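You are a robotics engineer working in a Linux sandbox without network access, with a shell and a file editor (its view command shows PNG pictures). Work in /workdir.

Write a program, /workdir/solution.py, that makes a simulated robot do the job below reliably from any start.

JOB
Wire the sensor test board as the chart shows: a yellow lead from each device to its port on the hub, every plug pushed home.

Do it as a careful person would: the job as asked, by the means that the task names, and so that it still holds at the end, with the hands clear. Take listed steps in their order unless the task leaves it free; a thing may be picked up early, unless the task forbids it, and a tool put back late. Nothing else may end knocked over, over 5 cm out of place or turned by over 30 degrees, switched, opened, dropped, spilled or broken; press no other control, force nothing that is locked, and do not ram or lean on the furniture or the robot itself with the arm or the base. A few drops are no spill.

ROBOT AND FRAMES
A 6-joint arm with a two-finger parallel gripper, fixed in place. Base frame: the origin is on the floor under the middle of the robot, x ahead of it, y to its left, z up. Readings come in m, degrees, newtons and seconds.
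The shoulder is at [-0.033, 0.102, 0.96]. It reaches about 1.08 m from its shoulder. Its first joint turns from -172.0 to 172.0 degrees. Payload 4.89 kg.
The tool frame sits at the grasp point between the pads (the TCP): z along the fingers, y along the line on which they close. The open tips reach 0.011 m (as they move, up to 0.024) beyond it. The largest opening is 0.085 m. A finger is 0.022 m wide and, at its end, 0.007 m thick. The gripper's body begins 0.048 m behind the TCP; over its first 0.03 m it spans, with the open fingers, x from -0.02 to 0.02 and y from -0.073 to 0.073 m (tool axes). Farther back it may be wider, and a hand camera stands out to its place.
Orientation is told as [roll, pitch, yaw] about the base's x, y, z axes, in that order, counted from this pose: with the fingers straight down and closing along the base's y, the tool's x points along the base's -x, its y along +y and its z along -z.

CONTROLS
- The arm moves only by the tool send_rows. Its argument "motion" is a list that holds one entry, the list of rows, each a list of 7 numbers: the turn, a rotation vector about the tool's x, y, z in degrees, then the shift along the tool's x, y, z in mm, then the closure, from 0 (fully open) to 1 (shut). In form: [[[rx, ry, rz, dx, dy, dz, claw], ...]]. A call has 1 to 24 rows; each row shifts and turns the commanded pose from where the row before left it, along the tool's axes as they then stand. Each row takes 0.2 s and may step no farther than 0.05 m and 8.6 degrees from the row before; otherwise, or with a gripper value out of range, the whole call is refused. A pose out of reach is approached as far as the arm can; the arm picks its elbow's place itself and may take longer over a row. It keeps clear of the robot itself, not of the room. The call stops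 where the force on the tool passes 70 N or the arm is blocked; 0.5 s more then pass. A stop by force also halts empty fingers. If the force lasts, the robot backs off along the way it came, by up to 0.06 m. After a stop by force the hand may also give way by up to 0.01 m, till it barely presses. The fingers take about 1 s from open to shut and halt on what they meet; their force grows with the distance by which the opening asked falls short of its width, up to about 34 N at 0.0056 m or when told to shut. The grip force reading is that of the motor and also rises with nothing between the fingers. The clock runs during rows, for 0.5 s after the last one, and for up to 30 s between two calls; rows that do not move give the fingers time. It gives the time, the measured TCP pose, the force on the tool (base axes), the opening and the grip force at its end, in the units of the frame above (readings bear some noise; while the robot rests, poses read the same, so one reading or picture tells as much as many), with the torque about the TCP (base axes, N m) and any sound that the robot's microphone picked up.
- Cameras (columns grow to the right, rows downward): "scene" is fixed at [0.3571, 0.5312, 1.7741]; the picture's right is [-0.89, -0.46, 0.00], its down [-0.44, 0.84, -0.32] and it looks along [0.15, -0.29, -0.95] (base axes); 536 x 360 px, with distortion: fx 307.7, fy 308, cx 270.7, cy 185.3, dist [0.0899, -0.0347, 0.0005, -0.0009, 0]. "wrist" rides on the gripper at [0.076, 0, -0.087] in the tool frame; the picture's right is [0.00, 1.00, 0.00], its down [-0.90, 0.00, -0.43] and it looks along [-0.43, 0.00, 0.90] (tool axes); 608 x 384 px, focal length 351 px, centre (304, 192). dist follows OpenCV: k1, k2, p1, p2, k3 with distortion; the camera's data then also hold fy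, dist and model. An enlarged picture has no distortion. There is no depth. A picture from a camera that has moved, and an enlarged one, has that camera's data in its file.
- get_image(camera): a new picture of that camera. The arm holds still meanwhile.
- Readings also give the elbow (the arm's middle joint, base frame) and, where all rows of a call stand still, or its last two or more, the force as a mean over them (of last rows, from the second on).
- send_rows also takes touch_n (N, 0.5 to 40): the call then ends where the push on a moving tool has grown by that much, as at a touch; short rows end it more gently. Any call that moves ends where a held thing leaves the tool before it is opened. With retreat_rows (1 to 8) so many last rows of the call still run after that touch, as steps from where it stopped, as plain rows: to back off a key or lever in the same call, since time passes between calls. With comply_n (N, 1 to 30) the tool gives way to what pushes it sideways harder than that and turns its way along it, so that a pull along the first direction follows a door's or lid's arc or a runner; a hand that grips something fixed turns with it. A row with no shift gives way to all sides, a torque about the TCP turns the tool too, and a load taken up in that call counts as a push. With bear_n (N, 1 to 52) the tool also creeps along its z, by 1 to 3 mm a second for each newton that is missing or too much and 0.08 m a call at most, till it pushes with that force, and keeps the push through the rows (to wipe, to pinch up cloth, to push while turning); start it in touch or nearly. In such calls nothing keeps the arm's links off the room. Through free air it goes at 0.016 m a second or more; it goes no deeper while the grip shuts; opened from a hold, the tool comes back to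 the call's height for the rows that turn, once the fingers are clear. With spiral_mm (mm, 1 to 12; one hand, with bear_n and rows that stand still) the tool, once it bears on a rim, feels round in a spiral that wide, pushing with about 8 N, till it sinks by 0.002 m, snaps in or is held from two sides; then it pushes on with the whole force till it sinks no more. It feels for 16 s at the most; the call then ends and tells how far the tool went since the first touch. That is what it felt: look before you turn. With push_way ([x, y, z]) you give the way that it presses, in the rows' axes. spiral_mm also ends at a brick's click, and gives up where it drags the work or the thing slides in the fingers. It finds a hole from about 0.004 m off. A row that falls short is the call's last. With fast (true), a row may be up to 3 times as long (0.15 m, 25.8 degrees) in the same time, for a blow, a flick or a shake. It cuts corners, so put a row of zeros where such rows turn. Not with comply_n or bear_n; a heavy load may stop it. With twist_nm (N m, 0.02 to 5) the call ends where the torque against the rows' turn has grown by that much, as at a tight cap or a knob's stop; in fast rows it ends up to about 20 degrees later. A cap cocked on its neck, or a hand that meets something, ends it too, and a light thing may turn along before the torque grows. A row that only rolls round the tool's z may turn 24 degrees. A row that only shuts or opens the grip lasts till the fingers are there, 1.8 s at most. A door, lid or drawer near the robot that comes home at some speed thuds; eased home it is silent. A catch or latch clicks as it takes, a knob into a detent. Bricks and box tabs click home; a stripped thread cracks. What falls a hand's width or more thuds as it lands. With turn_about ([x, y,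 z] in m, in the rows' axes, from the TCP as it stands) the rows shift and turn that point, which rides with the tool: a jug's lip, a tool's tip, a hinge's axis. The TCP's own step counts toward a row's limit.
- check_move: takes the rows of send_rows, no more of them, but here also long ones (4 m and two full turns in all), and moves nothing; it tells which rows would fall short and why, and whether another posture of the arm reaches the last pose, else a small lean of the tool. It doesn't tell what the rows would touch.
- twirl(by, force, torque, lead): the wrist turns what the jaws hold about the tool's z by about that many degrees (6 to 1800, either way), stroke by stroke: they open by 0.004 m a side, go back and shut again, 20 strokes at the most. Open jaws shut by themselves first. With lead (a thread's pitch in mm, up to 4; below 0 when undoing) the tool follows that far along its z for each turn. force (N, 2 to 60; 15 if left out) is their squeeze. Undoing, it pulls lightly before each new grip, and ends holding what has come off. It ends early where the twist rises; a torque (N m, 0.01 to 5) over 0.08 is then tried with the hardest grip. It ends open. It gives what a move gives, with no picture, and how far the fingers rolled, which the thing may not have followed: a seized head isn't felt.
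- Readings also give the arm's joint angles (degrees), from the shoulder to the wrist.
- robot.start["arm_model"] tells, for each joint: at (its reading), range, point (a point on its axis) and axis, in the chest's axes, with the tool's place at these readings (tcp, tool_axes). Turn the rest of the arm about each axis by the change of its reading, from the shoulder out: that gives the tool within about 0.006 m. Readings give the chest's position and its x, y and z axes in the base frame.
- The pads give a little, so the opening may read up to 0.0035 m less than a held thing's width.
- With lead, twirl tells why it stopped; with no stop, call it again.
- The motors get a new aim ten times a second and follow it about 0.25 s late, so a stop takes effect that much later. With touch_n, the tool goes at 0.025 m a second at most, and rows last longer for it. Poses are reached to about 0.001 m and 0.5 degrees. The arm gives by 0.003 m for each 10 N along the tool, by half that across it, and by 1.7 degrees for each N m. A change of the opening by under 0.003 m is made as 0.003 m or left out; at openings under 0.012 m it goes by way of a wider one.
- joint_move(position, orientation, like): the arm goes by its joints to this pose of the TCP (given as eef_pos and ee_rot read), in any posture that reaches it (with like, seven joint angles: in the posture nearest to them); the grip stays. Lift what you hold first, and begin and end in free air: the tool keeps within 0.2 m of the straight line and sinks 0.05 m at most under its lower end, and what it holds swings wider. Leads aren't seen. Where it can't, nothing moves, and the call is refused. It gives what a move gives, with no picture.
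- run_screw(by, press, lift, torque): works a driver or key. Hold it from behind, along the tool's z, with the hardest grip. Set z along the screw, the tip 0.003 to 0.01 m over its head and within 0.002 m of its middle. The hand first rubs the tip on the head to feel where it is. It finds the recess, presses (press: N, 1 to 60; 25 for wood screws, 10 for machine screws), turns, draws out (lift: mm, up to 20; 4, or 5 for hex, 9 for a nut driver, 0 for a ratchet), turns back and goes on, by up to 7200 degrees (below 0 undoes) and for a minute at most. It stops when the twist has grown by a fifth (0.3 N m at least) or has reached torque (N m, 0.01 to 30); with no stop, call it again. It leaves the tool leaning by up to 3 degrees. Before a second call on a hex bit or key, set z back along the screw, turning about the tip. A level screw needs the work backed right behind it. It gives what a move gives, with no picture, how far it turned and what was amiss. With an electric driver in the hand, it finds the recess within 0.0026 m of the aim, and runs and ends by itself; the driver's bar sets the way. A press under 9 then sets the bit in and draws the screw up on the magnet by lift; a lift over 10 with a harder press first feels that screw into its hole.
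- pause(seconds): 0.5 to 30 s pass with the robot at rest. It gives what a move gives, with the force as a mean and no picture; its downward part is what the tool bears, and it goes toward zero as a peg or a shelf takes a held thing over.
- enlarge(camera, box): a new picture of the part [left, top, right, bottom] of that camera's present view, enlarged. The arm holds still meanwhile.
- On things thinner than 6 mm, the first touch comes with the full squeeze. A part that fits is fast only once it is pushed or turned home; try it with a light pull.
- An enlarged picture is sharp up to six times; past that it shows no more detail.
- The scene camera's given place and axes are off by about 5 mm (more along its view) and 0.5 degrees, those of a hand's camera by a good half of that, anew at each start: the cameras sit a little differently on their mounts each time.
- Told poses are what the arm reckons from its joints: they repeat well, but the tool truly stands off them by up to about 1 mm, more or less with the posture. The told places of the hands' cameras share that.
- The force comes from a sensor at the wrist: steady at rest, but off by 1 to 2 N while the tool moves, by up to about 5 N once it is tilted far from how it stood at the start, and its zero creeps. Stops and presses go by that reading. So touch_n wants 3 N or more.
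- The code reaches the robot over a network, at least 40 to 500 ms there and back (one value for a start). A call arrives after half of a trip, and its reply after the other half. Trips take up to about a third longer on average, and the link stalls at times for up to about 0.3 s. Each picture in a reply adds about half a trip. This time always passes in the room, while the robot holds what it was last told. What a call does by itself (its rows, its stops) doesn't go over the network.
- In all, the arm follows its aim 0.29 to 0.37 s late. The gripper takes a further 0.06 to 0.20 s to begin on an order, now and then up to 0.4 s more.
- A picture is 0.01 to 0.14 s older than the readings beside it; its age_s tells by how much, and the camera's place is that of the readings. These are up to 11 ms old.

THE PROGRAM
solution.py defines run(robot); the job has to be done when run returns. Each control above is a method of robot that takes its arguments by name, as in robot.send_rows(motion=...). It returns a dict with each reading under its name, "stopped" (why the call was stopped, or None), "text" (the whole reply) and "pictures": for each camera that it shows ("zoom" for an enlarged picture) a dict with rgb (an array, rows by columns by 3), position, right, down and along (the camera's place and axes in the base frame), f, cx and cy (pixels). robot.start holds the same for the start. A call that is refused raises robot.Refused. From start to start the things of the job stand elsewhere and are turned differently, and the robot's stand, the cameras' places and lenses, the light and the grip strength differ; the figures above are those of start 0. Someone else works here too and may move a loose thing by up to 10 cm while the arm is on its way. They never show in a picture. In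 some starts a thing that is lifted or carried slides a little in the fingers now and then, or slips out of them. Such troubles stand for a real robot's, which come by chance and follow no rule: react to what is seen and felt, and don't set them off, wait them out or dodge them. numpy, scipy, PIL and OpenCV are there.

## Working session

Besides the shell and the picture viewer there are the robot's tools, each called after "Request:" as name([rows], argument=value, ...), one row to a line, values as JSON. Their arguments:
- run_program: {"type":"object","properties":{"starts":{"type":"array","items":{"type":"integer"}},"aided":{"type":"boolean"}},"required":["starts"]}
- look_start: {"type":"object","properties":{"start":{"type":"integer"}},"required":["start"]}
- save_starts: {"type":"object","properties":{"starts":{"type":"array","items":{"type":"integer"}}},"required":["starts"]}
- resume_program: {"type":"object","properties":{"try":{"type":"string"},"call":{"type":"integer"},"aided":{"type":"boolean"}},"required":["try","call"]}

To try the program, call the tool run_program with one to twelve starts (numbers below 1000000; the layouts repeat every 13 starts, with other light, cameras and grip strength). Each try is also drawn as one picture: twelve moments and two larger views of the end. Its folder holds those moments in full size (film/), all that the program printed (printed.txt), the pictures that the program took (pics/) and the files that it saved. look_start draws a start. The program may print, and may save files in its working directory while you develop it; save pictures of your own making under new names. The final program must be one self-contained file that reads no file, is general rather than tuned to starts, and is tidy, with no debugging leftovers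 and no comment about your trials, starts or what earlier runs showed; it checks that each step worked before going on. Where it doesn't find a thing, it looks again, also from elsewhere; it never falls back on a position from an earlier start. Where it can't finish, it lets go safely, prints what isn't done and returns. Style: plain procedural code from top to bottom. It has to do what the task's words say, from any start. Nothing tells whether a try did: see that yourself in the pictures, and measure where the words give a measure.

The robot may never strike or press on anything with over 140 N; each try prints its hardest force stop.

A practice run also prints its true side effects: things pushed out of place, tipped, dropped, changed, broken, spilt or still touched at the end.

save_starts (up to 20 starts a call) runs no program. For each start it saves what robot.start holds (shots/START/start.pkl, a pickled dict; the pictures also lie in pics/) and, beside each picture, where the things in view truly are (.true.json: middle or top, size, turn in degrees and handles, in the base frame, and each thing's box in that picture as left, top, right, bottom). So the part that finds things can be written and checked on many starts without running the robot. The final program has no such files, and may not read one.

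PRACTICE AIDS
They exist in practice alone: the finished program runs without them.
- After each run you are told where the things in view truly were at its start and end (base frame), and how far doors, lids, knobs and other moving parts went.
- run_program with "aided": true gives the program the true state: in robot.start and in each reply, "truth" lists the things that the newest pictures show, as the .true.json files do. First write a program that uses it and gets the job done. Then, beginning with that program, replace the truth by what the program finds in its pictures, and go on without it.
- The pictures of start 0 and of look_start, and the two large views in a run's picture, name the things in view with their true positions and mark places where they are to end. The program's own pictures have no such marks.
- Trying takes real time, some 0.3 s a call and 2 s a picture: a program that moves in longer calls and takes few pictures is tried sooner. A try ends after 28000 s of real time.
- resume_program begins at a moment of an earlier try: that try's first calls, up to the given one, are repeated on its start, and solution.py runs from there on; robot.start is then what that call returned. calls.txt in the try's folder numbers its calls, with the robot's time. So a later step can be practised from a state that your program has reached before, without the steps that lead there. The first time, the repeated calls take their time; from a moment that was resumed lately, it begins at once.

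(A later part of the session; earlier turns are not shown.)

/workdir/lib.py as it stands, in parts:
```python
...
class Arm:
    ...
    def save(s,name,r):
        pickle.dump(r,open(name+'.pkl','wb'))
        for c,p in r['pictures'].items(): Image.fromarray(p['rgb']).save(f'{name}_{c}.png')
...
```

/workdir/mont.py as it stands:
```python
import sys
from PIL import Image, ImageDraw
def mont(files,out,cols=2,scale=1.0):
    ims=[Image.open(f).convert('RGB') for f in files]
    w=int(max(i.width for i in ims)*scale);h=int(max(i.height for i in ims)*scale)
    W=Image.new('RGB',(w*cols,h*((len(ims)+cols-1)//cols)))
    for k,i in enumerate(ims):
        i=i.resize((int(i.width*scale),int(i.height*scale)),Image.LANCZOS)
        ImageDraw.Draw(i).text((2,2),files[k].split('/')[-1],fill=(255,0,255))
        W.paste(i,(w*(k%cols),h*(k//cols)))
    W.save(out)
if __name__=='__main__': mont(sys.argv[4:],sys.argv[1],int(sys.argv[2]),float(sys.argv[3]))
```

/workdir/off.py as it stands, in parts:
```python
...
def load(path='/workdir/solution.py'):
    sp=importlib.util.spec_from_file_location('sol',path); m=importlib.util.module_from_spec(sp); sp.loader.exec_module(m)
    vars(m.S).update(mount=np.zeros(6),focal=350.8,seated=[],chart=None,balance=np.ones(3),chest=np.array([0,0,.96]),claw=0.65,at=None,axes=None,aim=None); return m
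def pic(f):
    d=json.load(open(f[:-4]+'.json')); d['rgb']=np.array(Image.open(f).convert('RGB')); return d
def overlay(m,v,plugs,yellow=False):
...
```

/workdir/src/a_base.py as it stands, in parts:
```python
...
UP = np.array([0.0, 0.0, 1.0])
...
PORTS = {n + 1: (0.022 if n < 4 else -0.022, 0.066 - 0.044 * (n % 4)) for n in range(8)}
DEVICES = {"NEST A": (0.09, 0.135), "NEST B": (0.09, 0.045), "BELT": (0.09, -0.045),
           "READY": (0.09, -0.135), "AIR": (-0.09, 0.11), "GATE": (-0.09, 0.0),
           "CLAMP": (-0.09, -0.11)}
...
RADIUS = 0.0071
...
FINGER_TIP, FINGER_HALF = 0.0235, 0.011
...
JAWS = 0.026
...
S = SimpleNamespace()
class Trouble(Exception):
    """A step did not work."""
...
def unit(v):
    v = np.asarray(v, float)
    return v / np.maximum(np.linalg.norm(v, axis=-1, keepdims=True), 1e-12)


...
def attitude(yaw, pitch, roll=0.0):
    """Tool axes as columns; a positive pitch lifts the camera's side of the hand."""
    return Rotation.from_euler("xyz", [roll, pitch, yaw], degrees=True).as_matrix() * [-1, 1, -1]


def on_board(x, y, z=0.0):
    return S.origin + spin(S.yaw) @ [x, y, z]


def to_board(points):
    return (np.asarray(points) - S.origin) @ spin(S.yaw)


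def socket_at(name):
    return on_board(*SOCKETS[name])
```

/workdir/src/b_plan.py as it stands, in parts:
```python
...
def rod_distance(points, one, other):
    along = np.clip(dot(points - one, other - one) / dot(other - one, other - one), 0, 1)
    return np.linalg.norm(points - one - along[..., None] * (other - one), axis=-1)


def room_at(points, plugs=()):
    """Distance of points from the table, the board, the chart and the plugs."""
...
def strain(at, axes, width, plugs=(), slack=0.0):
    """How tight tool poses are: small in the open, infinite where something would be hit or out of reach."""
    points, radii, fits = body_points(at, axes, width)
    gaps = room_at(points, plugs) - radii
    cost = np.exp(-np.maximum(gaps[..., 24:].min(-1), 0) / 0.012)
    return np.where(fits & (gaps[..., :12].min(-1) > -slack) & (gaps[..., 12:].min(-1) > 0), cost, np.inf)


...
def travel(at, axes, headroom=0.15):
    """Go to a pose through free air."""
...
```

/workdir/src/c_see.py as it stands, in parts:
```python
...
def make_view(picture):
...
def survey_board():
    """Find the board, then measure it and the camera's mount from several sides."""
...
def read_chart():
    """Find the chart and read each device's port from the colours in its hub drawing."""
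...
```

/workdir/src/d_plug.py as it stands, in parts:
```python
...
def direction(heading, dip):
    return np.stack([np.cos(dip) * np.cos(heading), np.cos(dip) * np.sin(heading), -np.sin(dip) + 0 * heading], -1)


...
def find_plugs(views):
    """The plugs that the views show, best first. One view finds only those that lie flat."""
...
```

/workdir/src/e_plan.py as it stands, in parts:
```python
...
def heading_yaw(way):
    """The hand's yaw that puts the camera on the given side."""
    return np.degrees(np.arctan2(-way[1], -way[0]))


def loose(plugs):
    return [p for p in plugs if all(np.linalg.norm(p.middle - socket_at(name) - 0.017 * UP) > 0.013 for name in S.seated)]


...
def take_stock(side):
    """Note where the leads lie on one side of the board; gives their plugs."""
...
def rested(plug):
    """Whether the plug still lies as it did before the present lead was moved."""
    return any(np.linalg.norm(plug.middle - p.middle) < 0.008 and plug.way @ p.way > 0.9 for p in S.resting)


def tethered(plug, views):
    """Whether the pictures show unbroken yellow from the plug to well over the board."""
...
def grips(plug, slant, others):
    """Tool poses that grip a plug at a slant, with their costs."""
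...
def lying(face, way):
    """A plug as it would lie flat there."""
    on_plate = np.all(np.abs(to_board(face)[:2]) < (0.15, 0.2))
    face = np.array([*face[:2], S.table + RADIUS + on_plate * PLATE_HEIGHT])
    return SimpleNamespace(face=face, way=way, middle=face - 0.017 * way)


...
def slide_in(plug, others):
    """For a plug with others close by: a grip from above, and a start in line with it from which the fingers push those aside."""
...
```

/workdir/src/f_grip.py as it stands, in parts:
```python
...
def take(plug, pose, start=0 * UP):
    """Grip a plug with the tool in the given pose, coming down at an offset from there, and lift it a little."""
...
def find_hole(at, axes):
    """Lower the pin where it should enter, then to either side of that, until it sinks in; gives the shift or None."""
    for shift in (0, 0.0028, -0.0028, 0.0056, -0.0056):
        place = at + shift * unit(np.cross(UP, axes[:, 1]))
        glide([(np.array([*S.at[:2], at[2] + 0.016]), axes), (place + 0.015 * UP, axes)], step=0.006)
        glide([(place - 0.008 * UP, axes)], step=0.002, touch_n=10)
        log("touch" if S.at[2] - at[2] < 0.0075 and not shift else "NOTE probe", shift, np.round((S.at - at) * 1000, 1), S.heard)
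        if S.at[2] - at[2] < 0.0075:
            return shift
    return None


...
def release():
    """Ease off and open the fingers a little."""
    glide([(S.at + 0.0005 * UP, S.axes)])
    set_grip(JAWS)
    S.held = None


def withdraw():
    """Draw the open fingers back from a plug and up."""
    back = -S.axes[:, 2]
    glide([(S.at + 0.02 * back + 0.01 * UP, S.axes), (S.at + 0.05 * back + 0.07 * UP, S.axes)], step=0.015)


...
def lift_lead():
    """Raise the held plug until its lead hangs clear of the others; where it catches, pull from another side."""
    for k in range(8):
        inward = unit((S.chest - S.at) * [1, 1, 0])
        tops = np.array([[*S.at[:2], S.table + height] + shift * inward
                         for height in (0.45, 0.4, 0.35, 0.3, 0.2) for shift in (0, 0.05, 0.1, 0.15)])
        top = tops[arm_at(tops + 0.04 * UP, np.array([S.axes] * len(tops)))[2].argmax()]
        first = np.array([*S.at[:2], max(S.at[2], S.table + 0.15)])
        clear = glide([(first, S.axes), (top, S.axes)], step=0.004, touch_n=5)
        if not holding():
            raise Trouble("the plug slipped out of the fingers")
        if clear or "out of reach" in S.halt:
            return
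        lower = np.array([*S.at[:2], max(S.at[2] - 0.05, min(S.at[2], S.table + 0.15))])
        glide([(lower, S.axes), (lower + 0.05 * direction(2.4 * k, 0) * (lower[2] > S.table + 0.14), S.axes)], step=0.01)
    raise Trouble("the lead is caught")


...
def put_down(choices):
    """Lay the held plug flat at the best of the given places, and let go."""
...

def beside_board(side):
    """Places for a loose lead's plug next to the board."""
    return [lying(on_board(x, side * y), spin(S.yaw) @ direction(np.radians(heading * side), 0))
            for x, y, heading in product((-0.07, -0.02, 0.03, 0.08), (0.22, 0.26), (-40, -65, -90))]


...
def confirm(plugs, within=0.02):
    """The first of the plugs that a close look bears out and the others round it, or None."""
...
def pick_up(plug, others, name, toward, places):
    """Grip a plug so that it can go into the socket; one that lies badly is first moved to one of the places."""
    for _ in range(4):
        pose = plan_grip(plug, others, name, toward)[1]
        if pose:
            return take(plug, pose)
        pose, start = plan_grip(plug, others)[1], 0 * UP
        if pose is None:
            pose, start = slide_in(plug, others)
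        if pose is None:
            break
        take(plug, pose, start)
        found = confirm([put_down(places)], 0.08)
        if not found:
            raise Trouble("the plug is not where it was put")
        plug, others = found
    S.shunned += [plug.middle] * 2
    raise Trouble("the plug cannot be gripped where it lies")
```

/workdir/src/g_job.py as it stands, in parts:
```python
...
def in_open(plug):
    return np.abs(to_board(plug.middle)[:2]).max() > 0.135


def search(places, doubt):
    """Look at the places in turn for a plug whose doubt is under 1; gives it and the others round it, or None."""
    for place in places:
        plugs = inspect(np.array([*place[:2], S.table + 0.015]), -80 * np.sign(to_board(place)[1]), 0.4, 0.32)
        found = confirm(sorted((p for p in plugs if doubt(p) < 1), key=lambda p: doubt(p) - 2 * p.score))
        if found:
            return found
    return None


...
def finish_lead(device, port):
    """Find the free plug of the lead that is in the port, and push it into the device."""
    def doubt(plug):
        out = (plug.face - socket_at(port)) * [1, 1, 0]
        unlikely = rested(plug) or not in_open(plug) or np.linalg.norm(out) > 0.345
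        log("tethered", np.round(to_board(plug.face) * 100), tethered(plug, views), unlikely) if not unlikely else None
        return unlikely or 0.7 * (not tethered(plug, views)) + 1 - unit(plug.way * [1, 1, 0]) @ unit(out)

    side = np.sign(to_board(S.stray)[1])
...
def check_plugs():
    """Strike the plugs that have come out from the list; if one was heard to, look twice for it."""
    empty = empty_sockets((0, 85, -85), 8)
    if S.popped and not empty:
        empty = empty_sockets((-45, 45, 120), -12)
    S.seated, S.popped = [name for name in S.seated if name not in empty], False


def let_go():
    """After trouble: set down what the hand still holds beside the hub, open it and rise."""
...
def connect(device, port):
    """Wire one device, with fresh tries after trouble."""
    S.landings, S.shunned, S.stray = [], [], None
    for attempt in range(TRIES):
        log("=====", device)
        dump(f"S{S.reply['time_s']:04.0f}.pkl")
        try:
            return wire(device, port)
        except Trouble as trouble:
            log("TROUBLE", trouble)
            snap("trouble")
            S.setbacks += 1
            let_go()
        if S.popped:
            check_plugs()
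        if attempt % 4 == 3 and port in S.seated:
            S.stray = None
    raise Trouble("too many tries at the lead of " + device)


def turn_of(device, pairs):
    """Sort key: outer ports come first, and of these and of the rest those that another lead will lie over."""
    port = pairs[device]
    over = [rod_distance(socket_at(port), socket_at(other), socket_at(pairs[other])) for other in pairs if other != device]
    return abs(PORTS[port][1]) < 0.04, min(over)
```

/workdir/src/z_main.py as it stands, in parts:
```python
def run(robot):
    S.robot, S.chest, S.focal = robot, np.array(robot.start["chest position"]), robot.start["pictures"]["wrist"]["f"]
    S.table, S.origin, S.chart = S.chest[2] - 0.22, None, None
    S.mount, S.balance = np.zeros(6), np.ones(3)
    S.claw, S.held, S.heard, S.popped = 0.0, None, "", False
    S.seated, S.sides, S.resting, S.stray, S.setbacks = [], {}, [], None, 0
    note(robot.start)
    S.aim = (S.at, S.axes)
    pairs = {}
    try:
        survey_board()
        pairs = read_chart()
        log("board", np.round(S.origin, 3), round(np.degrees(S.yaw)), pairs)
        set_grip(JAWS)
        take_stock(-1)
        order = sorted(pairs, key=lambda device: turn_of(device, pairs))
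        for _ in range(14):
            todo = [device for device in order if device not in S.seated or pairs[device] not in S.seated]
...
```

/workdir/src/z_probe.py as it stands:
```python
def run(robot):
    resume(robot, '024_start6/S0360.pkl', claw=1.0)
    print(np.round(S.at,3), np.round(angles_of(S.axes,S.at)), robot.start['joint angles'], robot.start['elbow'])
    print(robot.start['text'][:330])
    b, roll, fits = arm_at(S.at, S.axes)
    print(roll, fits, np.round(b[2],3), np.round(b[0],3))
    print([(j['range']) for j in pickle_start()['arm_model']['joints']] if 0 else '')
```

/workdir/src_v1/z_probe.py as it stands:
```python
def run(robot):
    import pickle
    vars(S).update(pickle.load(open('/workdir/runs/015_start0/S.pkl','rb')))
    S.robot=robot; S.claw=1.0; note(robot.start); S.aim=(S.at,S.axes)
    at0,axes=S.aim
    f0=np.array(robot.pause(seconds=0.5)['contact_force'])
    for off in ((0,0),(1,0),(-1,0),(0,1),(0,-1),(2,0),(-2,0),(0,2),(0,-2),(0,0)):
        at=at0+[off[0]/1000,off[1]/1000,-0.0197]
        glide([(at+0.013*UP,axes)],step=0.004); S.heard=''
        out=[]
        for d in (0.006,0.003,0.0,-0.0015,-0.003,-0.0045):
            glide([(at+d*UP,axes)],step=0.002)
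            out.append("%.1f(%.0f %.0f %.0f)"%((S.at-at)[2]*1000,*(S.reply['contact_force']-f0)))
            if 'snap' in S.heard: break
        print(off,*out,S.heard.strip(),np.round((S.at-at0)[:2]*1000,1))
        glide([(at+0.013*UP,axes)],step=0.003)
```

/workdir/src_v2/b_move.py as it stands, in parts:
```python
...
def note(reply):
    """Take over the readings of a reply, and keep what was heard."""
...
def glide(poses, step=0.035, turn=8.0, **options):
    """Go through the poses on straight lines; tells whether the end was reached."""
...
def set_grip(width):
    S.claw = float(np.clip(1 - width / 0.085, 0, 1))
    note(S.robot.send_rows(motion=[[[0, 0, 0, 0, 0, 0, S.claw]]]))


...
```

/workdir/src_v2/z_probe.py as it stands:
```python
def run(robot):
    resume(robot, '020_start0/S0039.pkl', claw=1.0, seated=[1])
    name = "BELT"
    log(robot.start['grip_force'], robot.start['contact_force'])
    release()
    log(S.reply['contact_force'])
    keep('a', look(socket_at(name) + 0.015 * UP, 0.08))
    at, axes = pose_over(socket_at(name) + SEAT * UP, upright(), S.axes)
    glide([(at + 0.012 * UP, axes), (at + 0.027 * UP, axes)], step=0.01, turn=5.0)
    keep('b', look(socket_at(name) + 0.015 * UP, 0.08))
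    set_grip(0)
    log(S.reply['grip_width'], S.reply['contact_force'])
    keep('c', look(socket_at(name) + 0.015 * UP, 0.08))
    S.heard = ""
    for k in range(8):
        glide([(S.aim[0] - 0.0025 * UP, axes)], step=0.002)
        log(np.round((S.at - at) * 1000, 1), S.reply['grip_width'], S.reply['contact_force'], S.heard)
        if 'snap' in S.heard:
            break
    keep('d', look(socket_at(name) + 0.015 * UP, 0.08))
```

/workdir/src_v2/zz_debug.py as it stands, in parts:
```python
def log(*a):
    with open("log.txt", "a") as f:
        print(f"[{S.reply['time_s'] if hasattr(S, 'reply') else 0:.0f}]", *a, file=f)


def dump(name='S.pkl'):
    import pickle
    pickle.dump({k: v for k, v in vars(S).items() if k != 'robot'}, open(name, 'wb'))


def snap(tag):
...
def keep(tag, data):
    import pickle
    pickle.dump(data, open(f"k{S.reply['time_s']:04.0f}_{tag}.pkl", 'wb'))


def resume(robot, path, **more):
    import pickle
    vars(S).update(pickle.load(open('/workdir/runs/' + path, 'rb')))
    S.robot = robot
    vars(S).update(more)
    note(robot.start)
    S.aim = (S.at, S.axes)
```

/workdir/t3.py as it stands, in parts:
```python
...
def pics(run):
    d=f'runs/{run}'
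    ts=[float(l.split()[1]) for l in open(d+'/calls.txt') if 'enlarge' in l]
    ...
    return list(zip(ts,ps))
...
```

View /workdir/v/m.png

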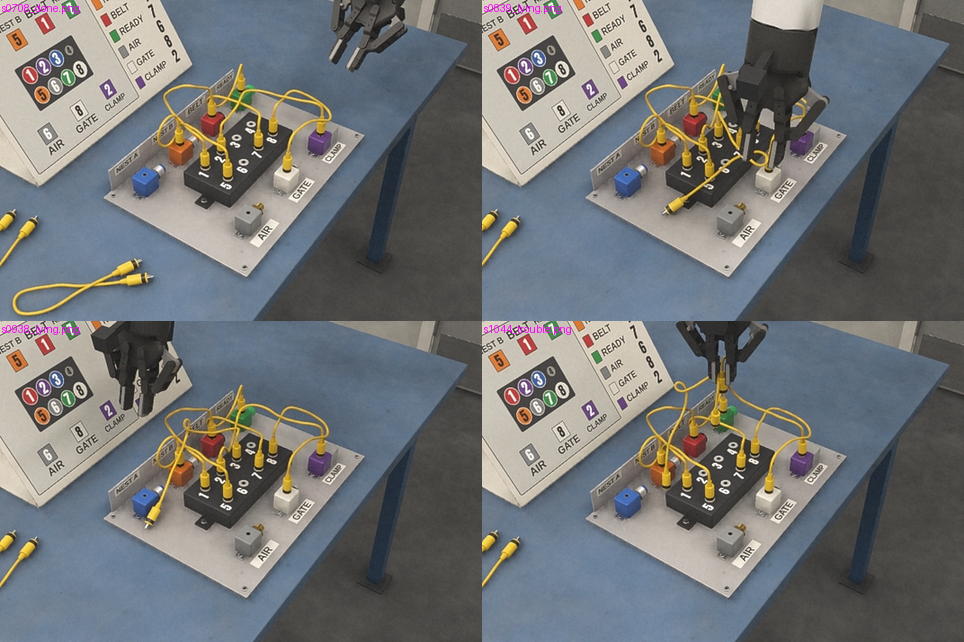

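```bash
cd /workdir && for r in 020 022 023 024; do python3 sm.py $r | grep -E "^0|NEST A:|CLAMP:|SEATED" | cut -c1-330; done
```

```text
022_start2 board [0.605 0.311 0.779] 0 {'BE 
 321 CLAMP: g35(0,-22 h96 d0) >CLAMP >2 g25(-3,-25 h-87 d26) >CLAMP 
 538 NEST A: g90(15,22 h-88 d0) 561:PUT DOWN 2.42 [ 0.03   0.22  -0.031] [ 0.42 -0.91  0.  ] g52(2,22 h-96 d0) >NEST A 619:SPIRAL [-1.4  0.   1. ]  >NEST A 635:hold [-5.7 -1.  -2. ] [-0.92  0.65  0.57] 656:SHOULDER snap 0.0555 >3 >3 704:SHOULDER  0.0568 >3 746:TROUBLE no plug is where one was expected 
 751 NEST A: 766:TROUBLE the lead's free plug was not found 
 772 NEST A: >3 823:hold [ 9.3  1.  -4. ] [-0.48  0.81 -0.01] g45(8,21 h116 d18) >NEST A 
 1192 SEATED 14 grip 32.0
022_start3 board [0.655 0.21  0.778] 0 {'BE 
 296 CLAMP: g35(5,-26 h83 d0) >CLAMP >2 g45(-3,-23 h-86 d6) >CLAMP 410:SPIRAL [-1.   0.3  3. ] 
 550 NEST A: g105(23,24 h-76 d0) 572:PUT DOWN 2.39 [ 0.08   0.26  -0.031] [ 0.42 -0.91  0.  ] g90(7,26 h-98 d0) 595:PUT DOWN 2.27 [-0.02   0.17  -0.027] [-0. -1.  0.] 601:STOPPED e [-0.2, -1.2, 0.2] g35(-2,17 h-108 d0) >NEST A >3 653:hold [ 5.5  2.  24. ] [-0.8   0.33 -0.12] >3 670:hold [-2.2  0.   0. ] [-0.11  0.02 -0.06] 689:S
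 699 NEST A: g30(12,-28 h87 d0) >NEST A >3 g35(-7,21 h137 d5) >NEST A 
 1448 SEATED 14 grip 34.3
022_start4 board [0.504 0.309 0.779] 0 {'BE 
 348 CLAMP: g35(-3,-27 h76 d0) >CLAMP >2 410:hold [-1.5  0.   0. ] [-0.26  0.99  0.13] g40(-5,-22 h-128 d8) >CLAMP 
 605 NEST A: g90(20,27 h-88 d0) 631:PUT DOWN 2.4 [ 0.08   0.26  -0.031] [ 0.42 -0.91  0.  ] g52(8,26 h-92 d0) >NEST A >3 g40(0,21 h70 d15) >NEST A 
 887 SEATED 14 grip 41.5
022_start5 board [0.605 0.261 0.778] 0 {'BE 
 365 CLAMP: g30(5,-21 h67 d0) >CLAMP >2 429:hold [-4.  0. -2.] [-0.79  0.99  0.13] 444:SPIRAL [1.2 3.7 3.7]  g40(-3,-23 h-81 d8) >CLAMP 
 648 NEST A: g35(23,22 h-58 d0) >NEST A 710:pulled  the held thing left th 710:TROUBLE the plug did not come out 
 717 NEST A: >3 766:hold [-3.5 -1.  -4. ] [-0.38  0.34  0.02] g25(1,16 h117 d29) >NEST A 808:hold [5. 1. 8.] [-1.22  1.03  0.42] 
 963 SEATED 14 grip 37.7
023_start6 board [0.556 0.209 0.778] 0 {'BE 
 527 CLAMP: g35(15,-23 h105 d0) >CLAMP >2 600:SPIRAL [-0.6 -1.2  3. ]  g25(-4,-24 h-107 d28) >CLAMP 636:hold [3.8 0.  4. ] [-0.93  0.72  0.63] 
 648 NEST A: g90(17,26 h-104 d0) 670:PUT DOWN 2.39 [ 0.08   0.22  -0.031] [ 0. -1.  0.] g35(8,22 h-94 d0) >NEST A >3 g35(9,20 h42 d17) >NEST A 
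 1986 SEATED 12 grip 32.6
023_start7 board [0.504 0.311 0.778] 0 {'BE 
 549 CLAMP: g35(12,-22 h89 d0) >CLAMP >2 g30(2,-22 h-62 d15) >CLAMP 
 667 NEST A: g90(1,30 h-116 d0) 688:PUT DOWN 2.43 [-0.02   0.17  -0.027] [-0. -1.  0.] g30(-1,17 h-72 d-2) >NEST A >3 761:pushed [ 0.9 -0.4  5.1] NOSNAP >3 g90(2,22 h61 d0) 804:PUT DOWN 6.24 [-0.004 -0.271 -0.031] [-0.1  -0.99  0.  ] pop g25(0,-22 h-93 d28) >NEST A 842:hold [ 0.  0. -2.] [-0.2   0.79  0.38] 850:pushed [1.4 0.2 3
 2090 SEATED 13 grip 28.2
023_start8 board [0.505 0.16  0.779] 0 {'BE 
 508 CLAMP: g35(16,-23 h80 d0) >CLAMP >2 g75(11,-21 h-41 d8) 620:PUT DOWN 5.97 [-0.004  0.271 -0.031] [-0.1   0.99  0.  ] g45(0,24 h125 d2) >CLAMP 
 680 NEST A: g35(9,25 h-106 d0) >NEST A >3 g45(7,19 h41 d2) >NEST A 
 958 SEATED 14 grip 39.1
023_start9 board [0.554 0.261 0.779] 0 {'BE 
 481 CLAMP: g35(7,-28 h89 d0) >CLAMP >2 g25(-3,-25 h-83 d26) >CLAMP 
 604 NEST A: g35(-3,29 h160 d0) >NEST A >3 682:pushed [ 0.9 -1.5  6. ] NOSNAP >3 g105(2,22 h60 d0) 730:PUT DOWN 6.24 [-0.004 -0.271 -0.031] [-0.1  -0.99  0.  ] g35(0,-25 h-124 d26) >NEST A 778:pushed [ 0.8 -0.5  3.3] NOSNAP >NEST A 
 967 SEATED 14 grip 34.9
024_start10 board [0.605 0.259 0.778] 0 {'BE 
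 492 CLAMP: g35(12,-25 h94 d0) >CLAMP >2 g35(0,-26 h-83 d7) >CLAMP 
 618 NEST A: g35(25,15 h-59 d0) >NEST A >3 g35(-9,21 h140 d0) >NEST A 
 915 SEATED 14 grip 39.9
024_start11 board [0.554 0.21  0.778] 0 {'BE 
 515 CLAMP: g30(22,-18 h56 d0) >CLAMP >2 g40(1,-23 h-69 d9) >CLAMP 
 648 NEST A: g90(7,27 h-114 d0) 671:PUT DOWN 2.14 [-0.07   0.26  -0.031] [-0. -1.  0.] g35(-8,26 h-114 d0) >NEST A >3 g40(2,20 h62 d6) >NEST A 
 980 SEATED 14 grip 25.7
024_start6 board [0.556 0.209 0.779] 0 {'BE 
 804 CLAMP: g40(15,-23 h105 d0) >CLAMP >2 g25(-9,-20 h-146 d24) 922:TROUBLE the plug is no longer where it was seen 
 926 CLAMP: g25(-10,-20 h-148 d18) >CLAMP 963:pushed [-0.2 -0.6  5.8] NOSNAP 966:NOTE caught [-9.3  4.8] 975:SHOULDER  0.0573 >CLAMP 
 1003 NEST A: g90(17,26 h-104 d0) 1026:PUT DOWN 2.15 [ 0.08   0.26  -0.031] [ 0.42 -0.91  0.  ] g45(7,25 h-96 d0) 1059:STOPPED out of reach [-1.4, 0.5, 1.5] 1060:STOPPED out of reach [-1.5, 0.3, 1.2] 1061:STOPPED out of reach [-1.7, 0.3, 1.5] 1062:STOPPED out of reach [-1.4, 0.6, 1.3] 1062:TROUBLE the arm was stopped on its way 
 1074 NEST A: g25(0,20 h-79 d5) 1132:STOPPED out of reach [-2.0, 0.6, 2.1] >NEST A >3 g40(-2,21 h78 d7) >NEST A 
 3828 SEATED 12 grip 33.1
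024_start7 board [0.504 0.311 0.778] 0 {'BE 
 489 CLAMP: g35(12,-22 h89 d0) >CLAMP >2 551:hold [-3.2 -1.  -2. ] [-0.73  0.95  0.12] 579:SPIRAL [ 1.6  0.2 11.4] 583:NOTE caught [-3.1  2.6] >2 588:hold [ -0.5  -1.  -18. ] [-0.32  0.56  0.33] 616:SPIRAL [ 1.   0.1 10.8] 620:NOTE caught [-4.1  5.2] 629:SHOULDER  0.0376 635:TROUBLE the plug fell out of its socket 
 641 CLAMP: g35(0,-22 h-72 d15) >CLAMP 736:SPIRAL [-2.4  2.9  3.6] >2 750:hold [-4. -1. -2.] [-0.68  0.94  0.07] 790:TROUBLE the lead's free plug was not found 
 796 CLAMP: >2 g45(-8,-18 h-149 d2) >CLAMP 895:hold [4.5 0.  0. ] [-1.03  0.9   0.82] 
 908 NEST A: g-90(4,28 h-124 d0) 936:PUT DOWN 2.23 [-0.07   0.22  -0.031] [-0. -1.  0.] g30(-7,22 h-88 d0) 978:STOPPED out of reach [-1.2, 1.4, -1.7] 979:STOPPED out of reach [-1.7, 2.1, -1.4] 980:STOPPED out of reach [-0.5, 1.5, -1.7] 981:STOPPED out of reach [-1.4, 1.9, -1.6] 981:TROUBLE the arm was stopped on its way 989:STOP
 993 NEST A: g45(1,23 h47 d0) >NEST A >3 1096:hold [ 3.3  0.  -2. ] [-0.59  0.78 -0.01] g40(9,21 h53 d13) >NEST A 
 1793 SEATED 14 grip 28.0
```

```bash
cd /workdir && python3 mont.py 2>/dev/null; python3 - <<'E'
import glob
from mont import mont
fs=[]
for r in ['026_start6','026_start7','026_start12']:
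    d=sorted(glob.glob(f'runs/{r}/s*_done.png')); l=sorted(glob.glob(f'runs/{r}/s*_lying.png'))
    fs+=[d[2],l[5],d[-1]]
mont(fs,'v/m.png',3,0.8)
E
```

```text
(no output)
```

View /workdir/v/m.png

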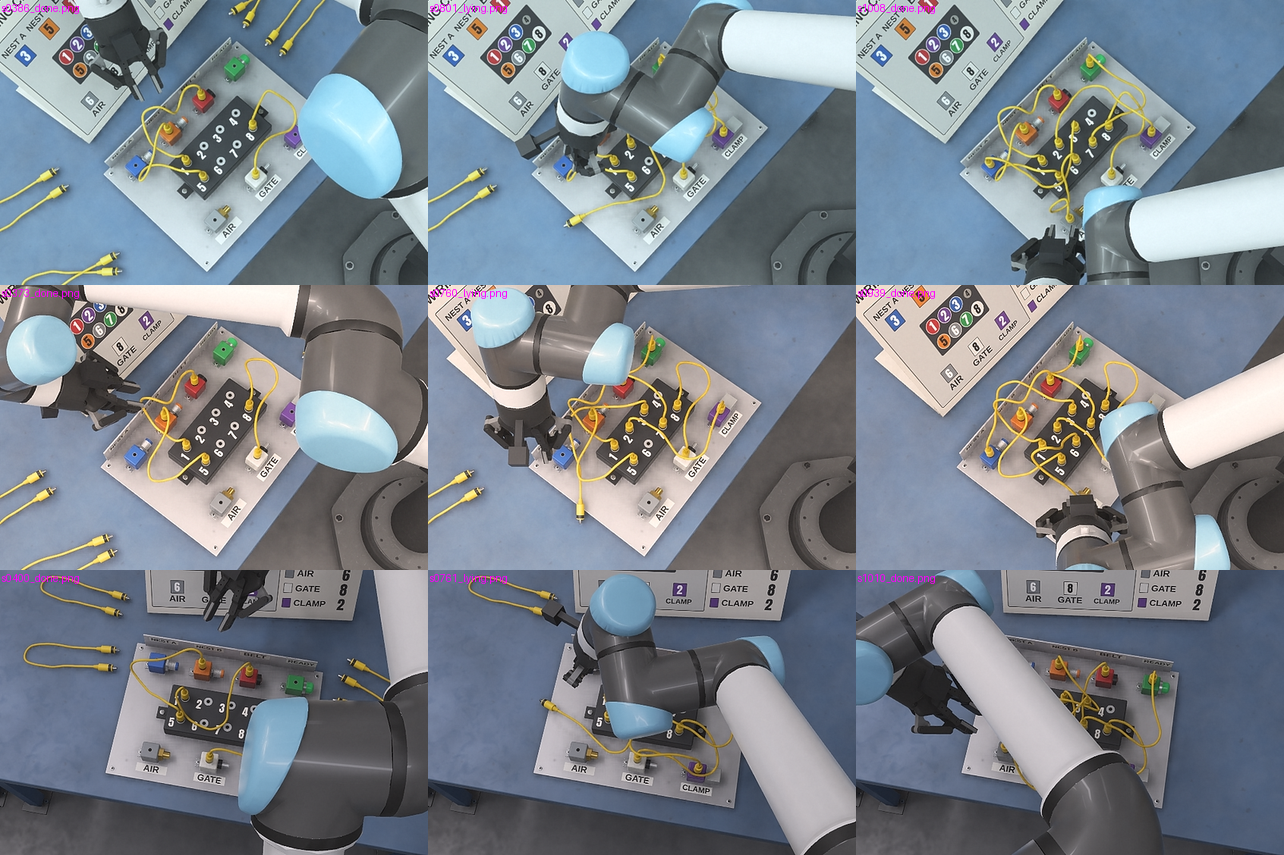

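```bash
cd /workdir && cat off.py t3.py | head -70; grep -n -E "^ *[0-9]+ +(80[0-9]|81[0-9]|82[0-9]|83[0-9]|93[0-9]|100[0-9]|101[0-3])\." runs/026_start100/calls.txt | cut -c1-130 | head -70
```

```text
import json,pickle,numpy as np,importlib.util,cv2
from PIL import Image
def load(path='/workdir/solution.py'):
    sp=importlib.util.spec_from_file_location('sol',path); m=importlib.util.module_from_spec(sp); sp.loader.exec_module(m)
    vars(m.S).update(mount=np.zeros(6),focal=350.8,seated=[],chart=None,balance=np.ones(3),chest=np.array([0,0,.96]),claw=0.65,at=None,axes=None,aim=None); return m
def pic(f):
    d=json.load(open(f[:-4]+'.json')); d['rgb']=np.array(Image.open(f).convert('RGB')); return d
def overlay(m,v,plugs,yellow=False):
    im=v.rgb.astype(np.uint8).copy()
    if yellow: im=np.repeat((m.yellow_of(v.rgb)*255).astype(np.uint8)[...,None],3,2)
    uv=np.indices(im.shape[:2])[::-1].reshape(2,-1).T+0.5; rays=m.sight_line(v,uv)
    for p in plugs:
        c=m.project(v,p.middle); near=np.linalg.norm(uv-c,axis=1)<v.f*0.035/np.linalg.norm(p.middle-v.at)
        if not near.any(): continue
        P=np.zeros(len(uv)); P[near]=m.draw_plug(v.at,rays[near],p.face,p.way,0.0002)[0]
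        cs,_=cv2.findContours((P.reshape(im.shape[:2])>0.5).astype(np.uint8),cv2.RETR_LIST,cv2.CHAIN_APPROX_NONE)
        cv2.drawContours(im,cs,-1,(255,0,0),1); cv2.putText(im,'%.2f'%p.score,(int(c[0])+8,int(c[1])-8),0,0.4,(255,0,255),1)
    return im
import off,pickle,glob,json,time,re,sys,numpy as np
from PIL import Image
m=off.load()
def pics(run):
    d=f'runs/{run}'
    ts=[float(l.split()[1]) for l in open(d+'/calls.txt') if 'enlarge' in l]
    ps=sorted((f for f in glob.glob(d+'/pics/*zoom.png')),key=lambda f:int(f.split('/')[-1].split('_')[0]))
    return list(zip(ts,ps))
def terms(vs,p):
    out=[]
    for v in vs:
        pa=m.patch_of(v,p.middle,0.0007)
        if not pa: continue
        eye,rays,seen,black=pa
        y,b,be=(x**3 for x in m.draw_plug(eye,rays,p.face,p.way,0.0006))
        out.append([(a@c+.3)/(a.sum()+1) for a,c in ((y,seen),(b,seen),(b,1-black),(be,seen))])
    return np.round(np.mean(out,0),2)
if __name__=='__main__':
  for run,tmax in (('023_start6',812),('023_start7',400),('023_start8',300),('022_start3',900)):
    P=pics(run); dumps=sorted(glob.glob(f'runs/{run}/S0*.pkl'))
    L=[l for l in open(f'runs/{run}/log.txt') if re.search(r'\] (found|side)',l)]
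    L=[l for l in L if float(l[1:l.index(']')])<=tmax]
    for l in (L[1:4]+L[-4:]):
        t=float(l[1:l.index(']')])
        vars(m.S).update(pickle.load(open([d for d in dumps if int(d[-8:-4])<=t+1][-1],'rb')))
        fs=[f for tt,f in P if tt<=t+0.6][-2:]
        vs=[m.make_view(off.pic(f)) for f in fs]
        if 'side' in l: vs=vs[:1]
        ps=m.loose(m.find_plugs(vs))
        print(run[-6:],int(t),len(vs),[(*np.round(m.to_board(p.face)*100).astype(int).tolist(),round(p.score,2),terms(vs,p).tolist()) for p in ps[:3]])
439:439 802.1 s send_rows
440:440 804.5 s send_rows
441:441 805.5 s send_rows
442:442 806.9 s send_rows
443:443 809.5 s send_rows
444:444 812.7 s send_rows
445:445 812.8 s enlarge
446:446 813.0 s enlarge
447:447 817.5 s send_rows
448:448 821.1 s send_rows
449:449 821.2 s enlarge
450:450 823.5 s send_rows
451:451 823.6 s enlarge
452:452 827.7 s send_rows
453:453 827.8 s enlarge
454:454 830.1 s send_rows
455:455 830.2 s enlarge
456:456 836.6 s send_rows
457:457 836.7 s enlarge
458:458 839.0 s send_rows
459:459 839.1 s enlarge
498:498 930.3 s send_rows
499:499 930.4 s enlarge
500:500 935.9 s send_rows
501:501 936.0 s enlarge
502:502 938.1 s send_rows
503:503 938.2 s enlarge
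504:504 939.1 s enlarge
505:505 939.6 s enlarge
535:535 1005.7 s send_rows
536:536 1007.9 s send_rows
537:537 1011.6 s send_rows
538:538 1012.8 s send_rows
```

```bash
cd /workdir && cat > t9.py <<'E'
import off,pickle,numpy as np,t3
from PIL import Image
from mont import mont
m=t3.m
P=t3.pics('026_start100')
vars(m.S).update(pickle.load(open('runs/026_start100/S0846.pkl','rb')))
out=[]; keep=[]
for t in (830.3,938.3):
    fs=[f for tt,f in P if tt<=t][-2:]
    vs=[m.make_view(off.pic(f)) for f in fs]
    ps=m.loose(m.find_plugs(vs))
    p=[p for p in ps if m.to_board(p.face)[1]<0.2][0]; keep.append(p)
    print(t,np.round(m.to_board(p.face),4),np.round(p.way,2),p.score)
    for sl in (25,30,35,40,45,60,75,90,105,-35,-45,-60,-75,-90): print(sl,round(m.grips(p,sl,[])[2].min(),2),end='; ')
    print()
    for k,v in enumerate(vs):
        Image.fromarray(off.overlay(m,v,ps)).save(f'v/o{t}{k}.png'); out.append(f'v/o{t}{k}.png')
pickle.dump(keep,open('v/twoplugs.pkl','wb'))
mont(out,'v/m.png',2,0.9)
E
python3 t9.py
```

```text
830.3 [ 0.0048  0.1419 -0.0276] [ 0.42  0.74 -0.52] 0.8649749474416779
25 inf; 30 1.15; 35 0.93; 40 0.68; 45 0.46; 60 0.16; 75 0.12; 90 0.13; 105 0.31; -35 0.62; -45 0.3; -60 0.16; -75 0.12; -90 0.13; 
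938.3 [ 0.0632  0.1609 -0.0261] [-0.07  0.88 -0.46] 0.9298547039124546
25 inf; 30 inf; 35 inf; 40 inf; 45 inf; 60 inf; 75 inf; 90 inf; 105 inf; -35 inf; -45 inf; -60 inf; -75 inf; -90 inf; 
```

View /workdir/v/m.png

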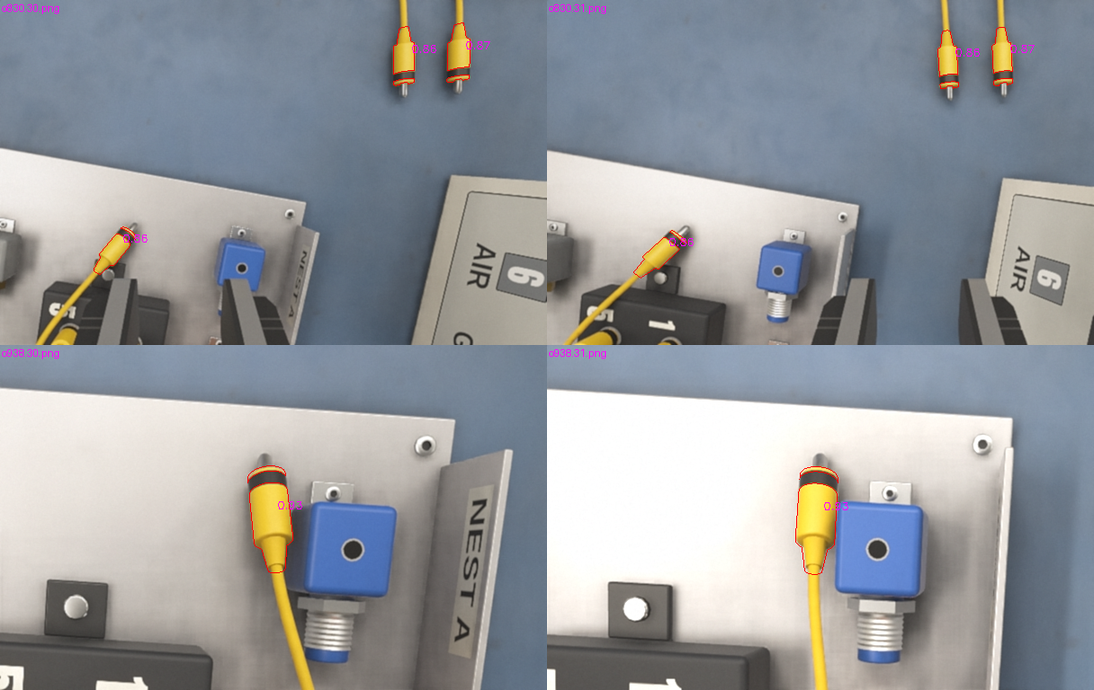

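```bash
cd /workdir && for r in 01 02; do grep -H "TROUBLE" runs/${r}*/log.txt | sed 's/.*TROUBLE//' ; done | sort | uniq -c | sort -rn; grep -H -E "slipped|left the tool|HEARD [^p]" runs/0[12]*/log.txt | cut -c1-170; echo; grep -H "recheck" runs/02*/log.txt | grep -E "None|\(0\.[0-4]" | cut -c1-150; cat runs/026_start100/printed.txt | head -20
```

```text
     22  no loose lead was found
     11  the arm was stopped on its way
      8  the plug is no longer where it was seen
      8  the lead's free plug was not found
      5  the plug cannot be gripped where it lies
      4  the plug fell out of its socket
      3  no plug is where one was expected
      2  the plug was missed
      2  the plug slipped out of the fingers
      2  the lead is caught
      1  the plug did not go home
      1  the plug did not come out
runs/023_start7/log.txt:[1324] HEARD thud, thud
runs/023_start7/log.txt:[1324] STOPPED stopped in row 3: the held thing left the tool; the commanded pose is  [-0.5, 0.6, -0.9]
runs/023_start7/log.txt:[1324] TROUBLE the plug slipped out of the fingers
runs/024_start6/log.txt:[1830] TROUBLE the plug slipped out of the fingers

runs/026_start100/log.txt:[1148] recheck (0.1, array([ 0.1,  3.4, -1. ]))
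Stopped: too many tries at the lead of NEST A
Not done: the lead of NEST A
Not done: the lead of AIR
Not done: the lead of CLAMPgrep: runs/01*/log.txt: No such file or directory
```

```bash
cd /workdir && for d in runs/02[3-6]*; do echo $d; grep -E -A1 "HEARD.*pop|\] check" $d/log.txt | awk '/HEARD/{h=$0; getline n; if (n !~ /pulled/) print h; next} /check/{print}' | cut -c1-200 | tail -8; done
```

```text
runs/023_start6
runs/023_start7
[813] HEARD pop
[889] check [1, 'BELT', 8, 'GATE', 5, 'NEST B', 7, 'READY', 2, 'CLAMP', 3, 'NEST A'] [[9.0, 9.0, 0.0, 8.0, 9.0, 6.0, 8.0, 9.0, 9.0, 9.0, 8.0, 9.0], [9.0, 8.0, 0.0, 9.0, 9.0, 5.0, 9.0, 9.0, 9.0, 9.0, 3
[1206] check [1, 'BELT', 5, 'NEST B', 7, 'READY', 2, 'CLAMP', 3, 'NEST A', 8, 'GATE', 6, 'AIR'] [[9.0, 9.0, 4.0, 4.0, 8.0, 9.0, 9.0, 9.0, 8.0, 9.0, 9.0, 9.0, 8.0, 9.0], [9.0, 8.0, 8.0, 3.0, 8.0, 9.0, 
[1978] HEARD pop
[2085] check [1, 'BELT', 7, 'READY', 2, 'CLAMP', 3, 'NEST A', 8, 'GATE', 6, 'AIR', 5] [[9.0, 9.0, 9.0, 9.0, 9.0, 9.0, 9.0, 9.0, 9.0, 9.0, 9.0, 9.0, 9.0], [9.0, 8.0, 7.0, 9.0, 9.0, 9.0, 7.0, 0.0, 9.0, 
runs/023_start8
[958] check [1, 'BELT', 8, 'GATE', 5, 'NEST B', 7, 'READY', 2, 'CLAMP', 3, 'NEST A', 6, 'AIR'] [[9.0, 6.0, 9.0, 8.0, 9.0, 6.0, 8.0, 9.0, 9.0, 9.0, 9.0, 9.0, 8.0, 9.0], [9.0, 9.0, 9.0, 9.0, 9.0, 5.0, 9
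runs/023_start9
[967] check [1, 'BELT', 8, 'GATE', 5, 'NEST B', 7, 'READY', 2, 'CLAMP', 3, 'NEST A', 6, 'AIR'] [[9.0, 6.0, 9.0, 9.0, 9.0, 7.0, 7.0, 9.0, 9.0, 9.0, 9.0, 9.0, 6.0, 9.0], [9.0, 6.0, 9.0, 9.0, 9.0, 7.0, 9
runs/024_start10
[915] check [1, 'BELT', 8, 'GATE', 5, 'NEST B', 7, 'READY', 2, 'CLAMP', 3, 'NEST A', 6, 'AIR'] [[9, 9, 9, 6, 9, 8, 9, 9, 9, 9, 9, 9, 9, 9], [9, 9, 9, 9, 9, 9, 9, 9, 9, 9, 9, 9, 9, 9], [9, 9, 9, 9, 9, 
runs/024_start11
[980] check [1, 'BELT', 8, 'GATE', 5, 'NEST B', 7, 'READY', 2, 'CLAMP', 3, 'NEST A', 6, 'AIR'] [[9, 9, 9, 8, 9, 8, 8, 9, 9, 9, 9, 9, 9, 9], [9, 9, 7, 9, 9, 9, 9, 9, 9, 9, 9, 3, 9, 9], [9, 9, 9, 9, 9, 
runs/024_start6
[1302] HEARD pop
[1592] check [1, 'BELT', 8, 'GATE', 5, 'NEST B', 7, 'READY', 2, 'CLAMP', 3, 'NEST A'] [[9, 0, 9, 9, 9, 8, 9, 9, 9, 9, 9, 9], [9, 0, 8, 9, 9, 8, 9, 9, 9, 9, 9, 2], [9, 0, 9, 9, 9, 8, 9, 6, 9, 9, 9, 9]]
[1783] check [1, 8, 'GATE', 5, 'NEST B', 7, 'READY', 2, 'CLAMP', 3, 'NEST A', 6, 'AIR'] [[9, 9, 9, 9, 8, 9, 9, 9, 9, 9, 9, 7, 9], [9, 9, 9, 9, 8, 9, 9, 9, 9, 8, 3, 9, 9], [9, 9, 9, 9, 8, 9, 9, 9, 9, 9
[1807] HEARD pop
[1833] HEARD pop
[2218] check [8, 'GATE', 5, 'NEST B', 7, 'READY', 2, 'CLAMP', 3, 'NEST A', 1, 'BELT'] [[9, 9, 9, 9, 9, 9, 9, 9, 9, 9, 9, 9], [8, 9, 9, 9, 9, 9, 9, 9, 9, 0, 9, 9], [9, 9, 9, 8, 9, 6, 9, 9, 9, 9, 8, 9]]
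runs/024_start7
[1793] check [1, 'BELT', 8, 'GATE', 5, 'NEST B', 7, 'READY', 2, 'CLAMP', 3, 'NEST A', 6, 'AIR'] [[9, 9, 9, 9, 9, 8, 9, 9, 9, 9, 9, 9, 9, 9], [9, 9, 9, 9, 9, 8, 9, 9, 9, 9, 9, 0, 9, 9], [8, 9, 9, 9, 8,
runs/025_start6
runs/026_start100
[1012] HEARD pop
[1036] HEARD pop
[1071] check [1, 'BELT', 8, 'GATE', 5, 'NEST B', 7, 'READY', 2, 'CLAMP'] [[9, 9, 9, 8, 9, 9, 9, 9, 0, 9], [9, 9, 8, 9, 9, 8, 9, 9, 0, 9], [7, 9, 9, 9, 9, 9, 9, 0, 0, 9]]
runs/026_start12
[1027] check [1, 'BELT', 8, 'GATE', 5, 'NEST B', 7, 'READY', 2, 'CLAMP', 3, 'NEST A', 6, 'AIR'] [[9, 9, 9, 9, 9, 9, 9, 9, 9, 9, 9, 9, 9, 9], [9, 9, 9, 9, 9, 8, 9, 9, 9, 9, 9, 0, 9, 9], [9, 9, 9, 9, 9,
runs/026_start6
[1024] check [1, 'BELT', 8, 'GATE', 5, 'NEST B', 7, 'READY', 2, 'CLAMP', 3, 'NEST A', 6, 'AIR'] [[9, 9, 9, 9, 9, 7, 9, 9, 9, 9, 9, 9, 8, 9], [9, 9, 9, 9, 9, 8, 9, 9, 9, 9, 9, 0, 9, 9], [9, 9, 9, 9, 9,
runs/026_start7
[956] check [1, 'BELT', 8, 'GATE', 5, 'NEST B', 7, 'READY', 2, 'CLAMP', 3, 'NEST A', 6, 'AIR'] [[9, 9, 9, 9, 9, 8, 9, 9, 9, 9, 9, 9, 9, 9], [9, 9, 9, 9, 9, 7, 9, 9, 9, 9, 9, 2, 9, 9], [9, 9, 9, 9, 8, grep: runs/025_start6/log.txt: No such file or directory
```

```bash
cd /workdir && cp -r src src_v3 && python3 - <<'E'
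import re
def sub(f,a,b):
    s=open(f).read(); assert s.count(a)==1,(f,a,s.count(a)); open(f,'w').write(s.replace(a,b))
sub('src/f_grip.py','''        glide([(lower, S.axes), (lower + 0.05 * direction(2.4 * k, 0) * (lower[2] > S.table + 0.14), S.axes)], step=0.01)
''','''        glide([(lower, S.axes)], step=0.01)
        if lower[2] > S.table + 0.14:
            glide([(lower + 0.05 * direction(2.4 * k, 0), S.axes)], step=0.004, touch_n=4)
''')
sub('src/f_grip.py','''def beside_board(side):''','''def drag_aside(plug, others):
    """Draw a plug that lies against something aside by its cord; gives it as it should lie then, or None."""
    side = 0.035 * unit(np.cross(UP, plug.way))
    shift = max((side, -side), key=lambda s: room_at(plug.middle + np.outer([0.4, 1], s) + 0.015 * UP, others).min())
    for back, turn in product((0.048, 0.056, 0.064, 0.072), (0, 180)):
        cord = plug.face - back * plug.way
        floor = lying(cord, plug.way).face[2] - RADIUS
        at = np.array([*cord[:2], max(cord[2] - 0.009, floor + 0.0005) + FINGER_TIP])
        axes = attitude(heading_yaw(plug.way) + turn, 0)
        if np.isfinite(strain(np.array([at, at + shift + 0.005 * UP]), np.array([axes] * 2), JAWS, others, 0.001)).all():
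            log("NOTE drag", back, turn, np.round(shift, 3))
            travel(at + 0.04 * UP, axes, headroom=0.14)
            glide([(at, axes)], step=0.004, touch_n=6)
            set_grip(0)
            log("NOTE cord", S.reply["grip_width"])
            glide([(S.at + 0.008 * UP, axes), (S.at + shift + 0.008 * UP, axes)], step=0.004, touch_n=6)
            release()
            withdraw()
            S.stray = plug.middle + shift
            return SimpleNamespace(middle=plug.middle + shift, way=plug.way)
    return None


def beside_board(side):''')
sub('src/f_grip.py','''        if pose is None:
            break
        take(plug, pose, start)
        found = confirm([put_down(places)], 0.08)
''','''        if pose:
            take(plug, pose, start)
        moved = put_down(places) if pose else drag_aside(plug, others)
        if moved is None:
            break
        found = confirm([moved], 0.08)
''')
sub('src/g_job.py','''        unlikely = rested(plug) or not in_open(plug) or np.linalg.norm(out) > 0.345
''','''        unlikely = rested(plug) or np.linalg.norm(out) > 0.345 or (len(half_wired()) > 1 and not in_open(plug))
''')
sub('src/g_job.py','''        return unlikely or 0.7 * (not tethered(plug, views)) + 1 - unit(plug.way * [1, 1, 0]) @ unit(out)
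''','''        return unlikely or 0.7 * (not tethered(plug, views)) + 0.2 * (not in_open(plug)) + 1 - unit(plug.way * [1, 1, 0]) @ unit(out)
''')
sub('src/g_job.py','''def search(places, doubt):''','''def half_wired():
    return [device for device, port in S.pairs.items() if (device in S.seated) != (port in S.seated)]


def unfinished():
    return [device for device in DEVICES if device not in S.seated or S.pairs[device] not in S.seated]


def search(places, doubt):''')
sub('src/g_job.py','''    raise Trouble("too many tries at the lead of " + device)
''','''    return None
''')
sub('src/g_job.py','''def turn_of(device, pairs):
    """Sort key: outer ports come first, and of these and of the rest those that another lead will lie over."""
    port = pairs[device]
    over = [rod_distance(socket_at(port), socket_at(other), socket_at(pairs[other])) for other in pairs if other != device]
    return abs(PORTS[port][1]) < 0.04, min(over)
''','''def turn_of(device):
    """Sort key: outer ports come first, and of these and of the rest those that another lead will lie over."""
    port = S.pairs[device]
    over = [rod_distance(socket_at(port), socket_at(other), socket_at(S.pairs[other])) for other in DEVICES if other != device]
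    return abs(PORTS[port][1]) < 0.04, min(over)
''')
open('src/z_main.py','w').write('''def work():
    """Wire the devices in turn: a lead that is half in comes first, one that would not go in comes last."""
    failures = dict.fromkeys(DEVICES, 0)
    for _ in range(16):
        todo = [device for device in unfinished() if failures[device] < 2]
        if not todo:
            return
        device = min(todo, key=lambda d: (failures[d], d not in half_wired(), turn_of(d)))
        connect(device, S.pairs[device])
        failures[device] += device in unfinished()
        if S.popped or not unfinished():
            check_plugs()


def run(robot):
    S.robot, S.chest, S.focal = robot, np.array(robot.start["chest position"]), robot.start["pictures"]["wrist"]["f"]
    S.table, S.origin, S.chart = S.chest[2] - 0.22, None, None
    S.mount, S.balance = np.zeros(6), np.ones(3)
    S.claw, S.held, S.heard, S.popped = 0.0, None, "", False
    S.seated, S.sides, S.resting, S.stray, S.setbacks = [], {}, [], None, 0
    note(robot.start)
    S.aim = (S.at, S.axes)
    try:
        survey_board()
        S.pairs = read_chart()
        log("board", np.round(S.origin, 3), round(np.degrees(S.yaw)), S.pairs)
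        set_grip(JAWS)
        take_stock(-1)
        work()
    except (Trouble, robot.Refused) as trouble:
        print("Stopped:", trouble)
        let_go()
    for device in unfinished():
        print("Not done: the lead of", device)
    log("SEATED", len(S.seated))
    dump("Send.pkl")


''')
open('src/z_probe.py','w').write('''def run(robot):
    resume(robot, '026_start100/S0944.pkl', pairs={"NEST A":3,"NEST B":5,"BELT":1,"READY":7,"AIR":6,"GATE":8,"CLAMP":2}, shunned=[], setbacks=0)
    S.stray = on_board(0.03, 0.227, -0.031)
    try:
        finish_lead("NEST A", 3)
    except Trouble as t:
        log("TROUBLE", t)
    snap("end")
    log("SEATED", len(S.seated))
''')
E
python3 build.py z_probe.py && python3 - <<'E'
import off,pickle,numpy as np
m=off.load()
vars(m.S).update(pickle.load(open('runs/026_start100/S0944.pkl','rb')))
print(m.S.seated,m.S.claw)
p=pickle.load(open('v/twoplugs.pkl','rb'))[1]
def stop(*a,**k): raise SystemExit('travel')
m.travel=stop; m.log=print
print(m.slide_in(p,[]))
print(m.drag_aside(p,[]))
E
```

```text
[1, 'BELT', 8, 'GATE', 5, 'NEST B', 7, 'READY', 2, 'CLAMP', 3] 0.6941176470588235
(None, None)
None
```

```bash
cd /workdir && python3 - <<'E'
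def sub(f,a,b):
    s=open(f).read(); assert s.count(a)==1,(f,a,s.count(a)); open(f,'w').write(s.replace(a,b))
sub('src/f_grip.py','for back, turn in product((0.048, 0.056, 0.064, 0.072), (0, 180)):','for back, depth, turn in product(np.arange(0.048, 0.09, 0.008), (0.01, 0.005), (0, 180)):')
sub('src/f_grip.py','max(cord[2] - 0.009, floor + 0.0005)','max(cord[2] - depth, floor + 0.0005)')
sub('src/f_grip.py','log("NOTE drag", back, turn,','log("NOTE drag", back, depth, turn,')
E
python3 build.py z_probe.py && python3 - <<'E'
import off,pickle,numpy as np
m=off.load()
vars(m.S).update(pickle.load(open('runs/026_start100/S0944.pkl','rb')))
p=pickle.load(open('v/twoplugs.pkl','rb'))[1]
def stop(*a,**k): raise SystemExit('travel')
m.travel=stop; m.log=print
print(m.drag_aside(p,[]))
E
sed -n 504,510p runs/026_start100/calls.txt
```

```text
NOTE drag 0.07200000000000001 0.005 0 [-0.035 -0.003  0.   ]
504 939.1 s enlarge
505 939.6 s enlarge
506 940.7 s send_rows
507 941.7 s send_rows
508 944.3 s send_rows
509 948.2 s send_rows
510 952.0 s send_rowstravel
```

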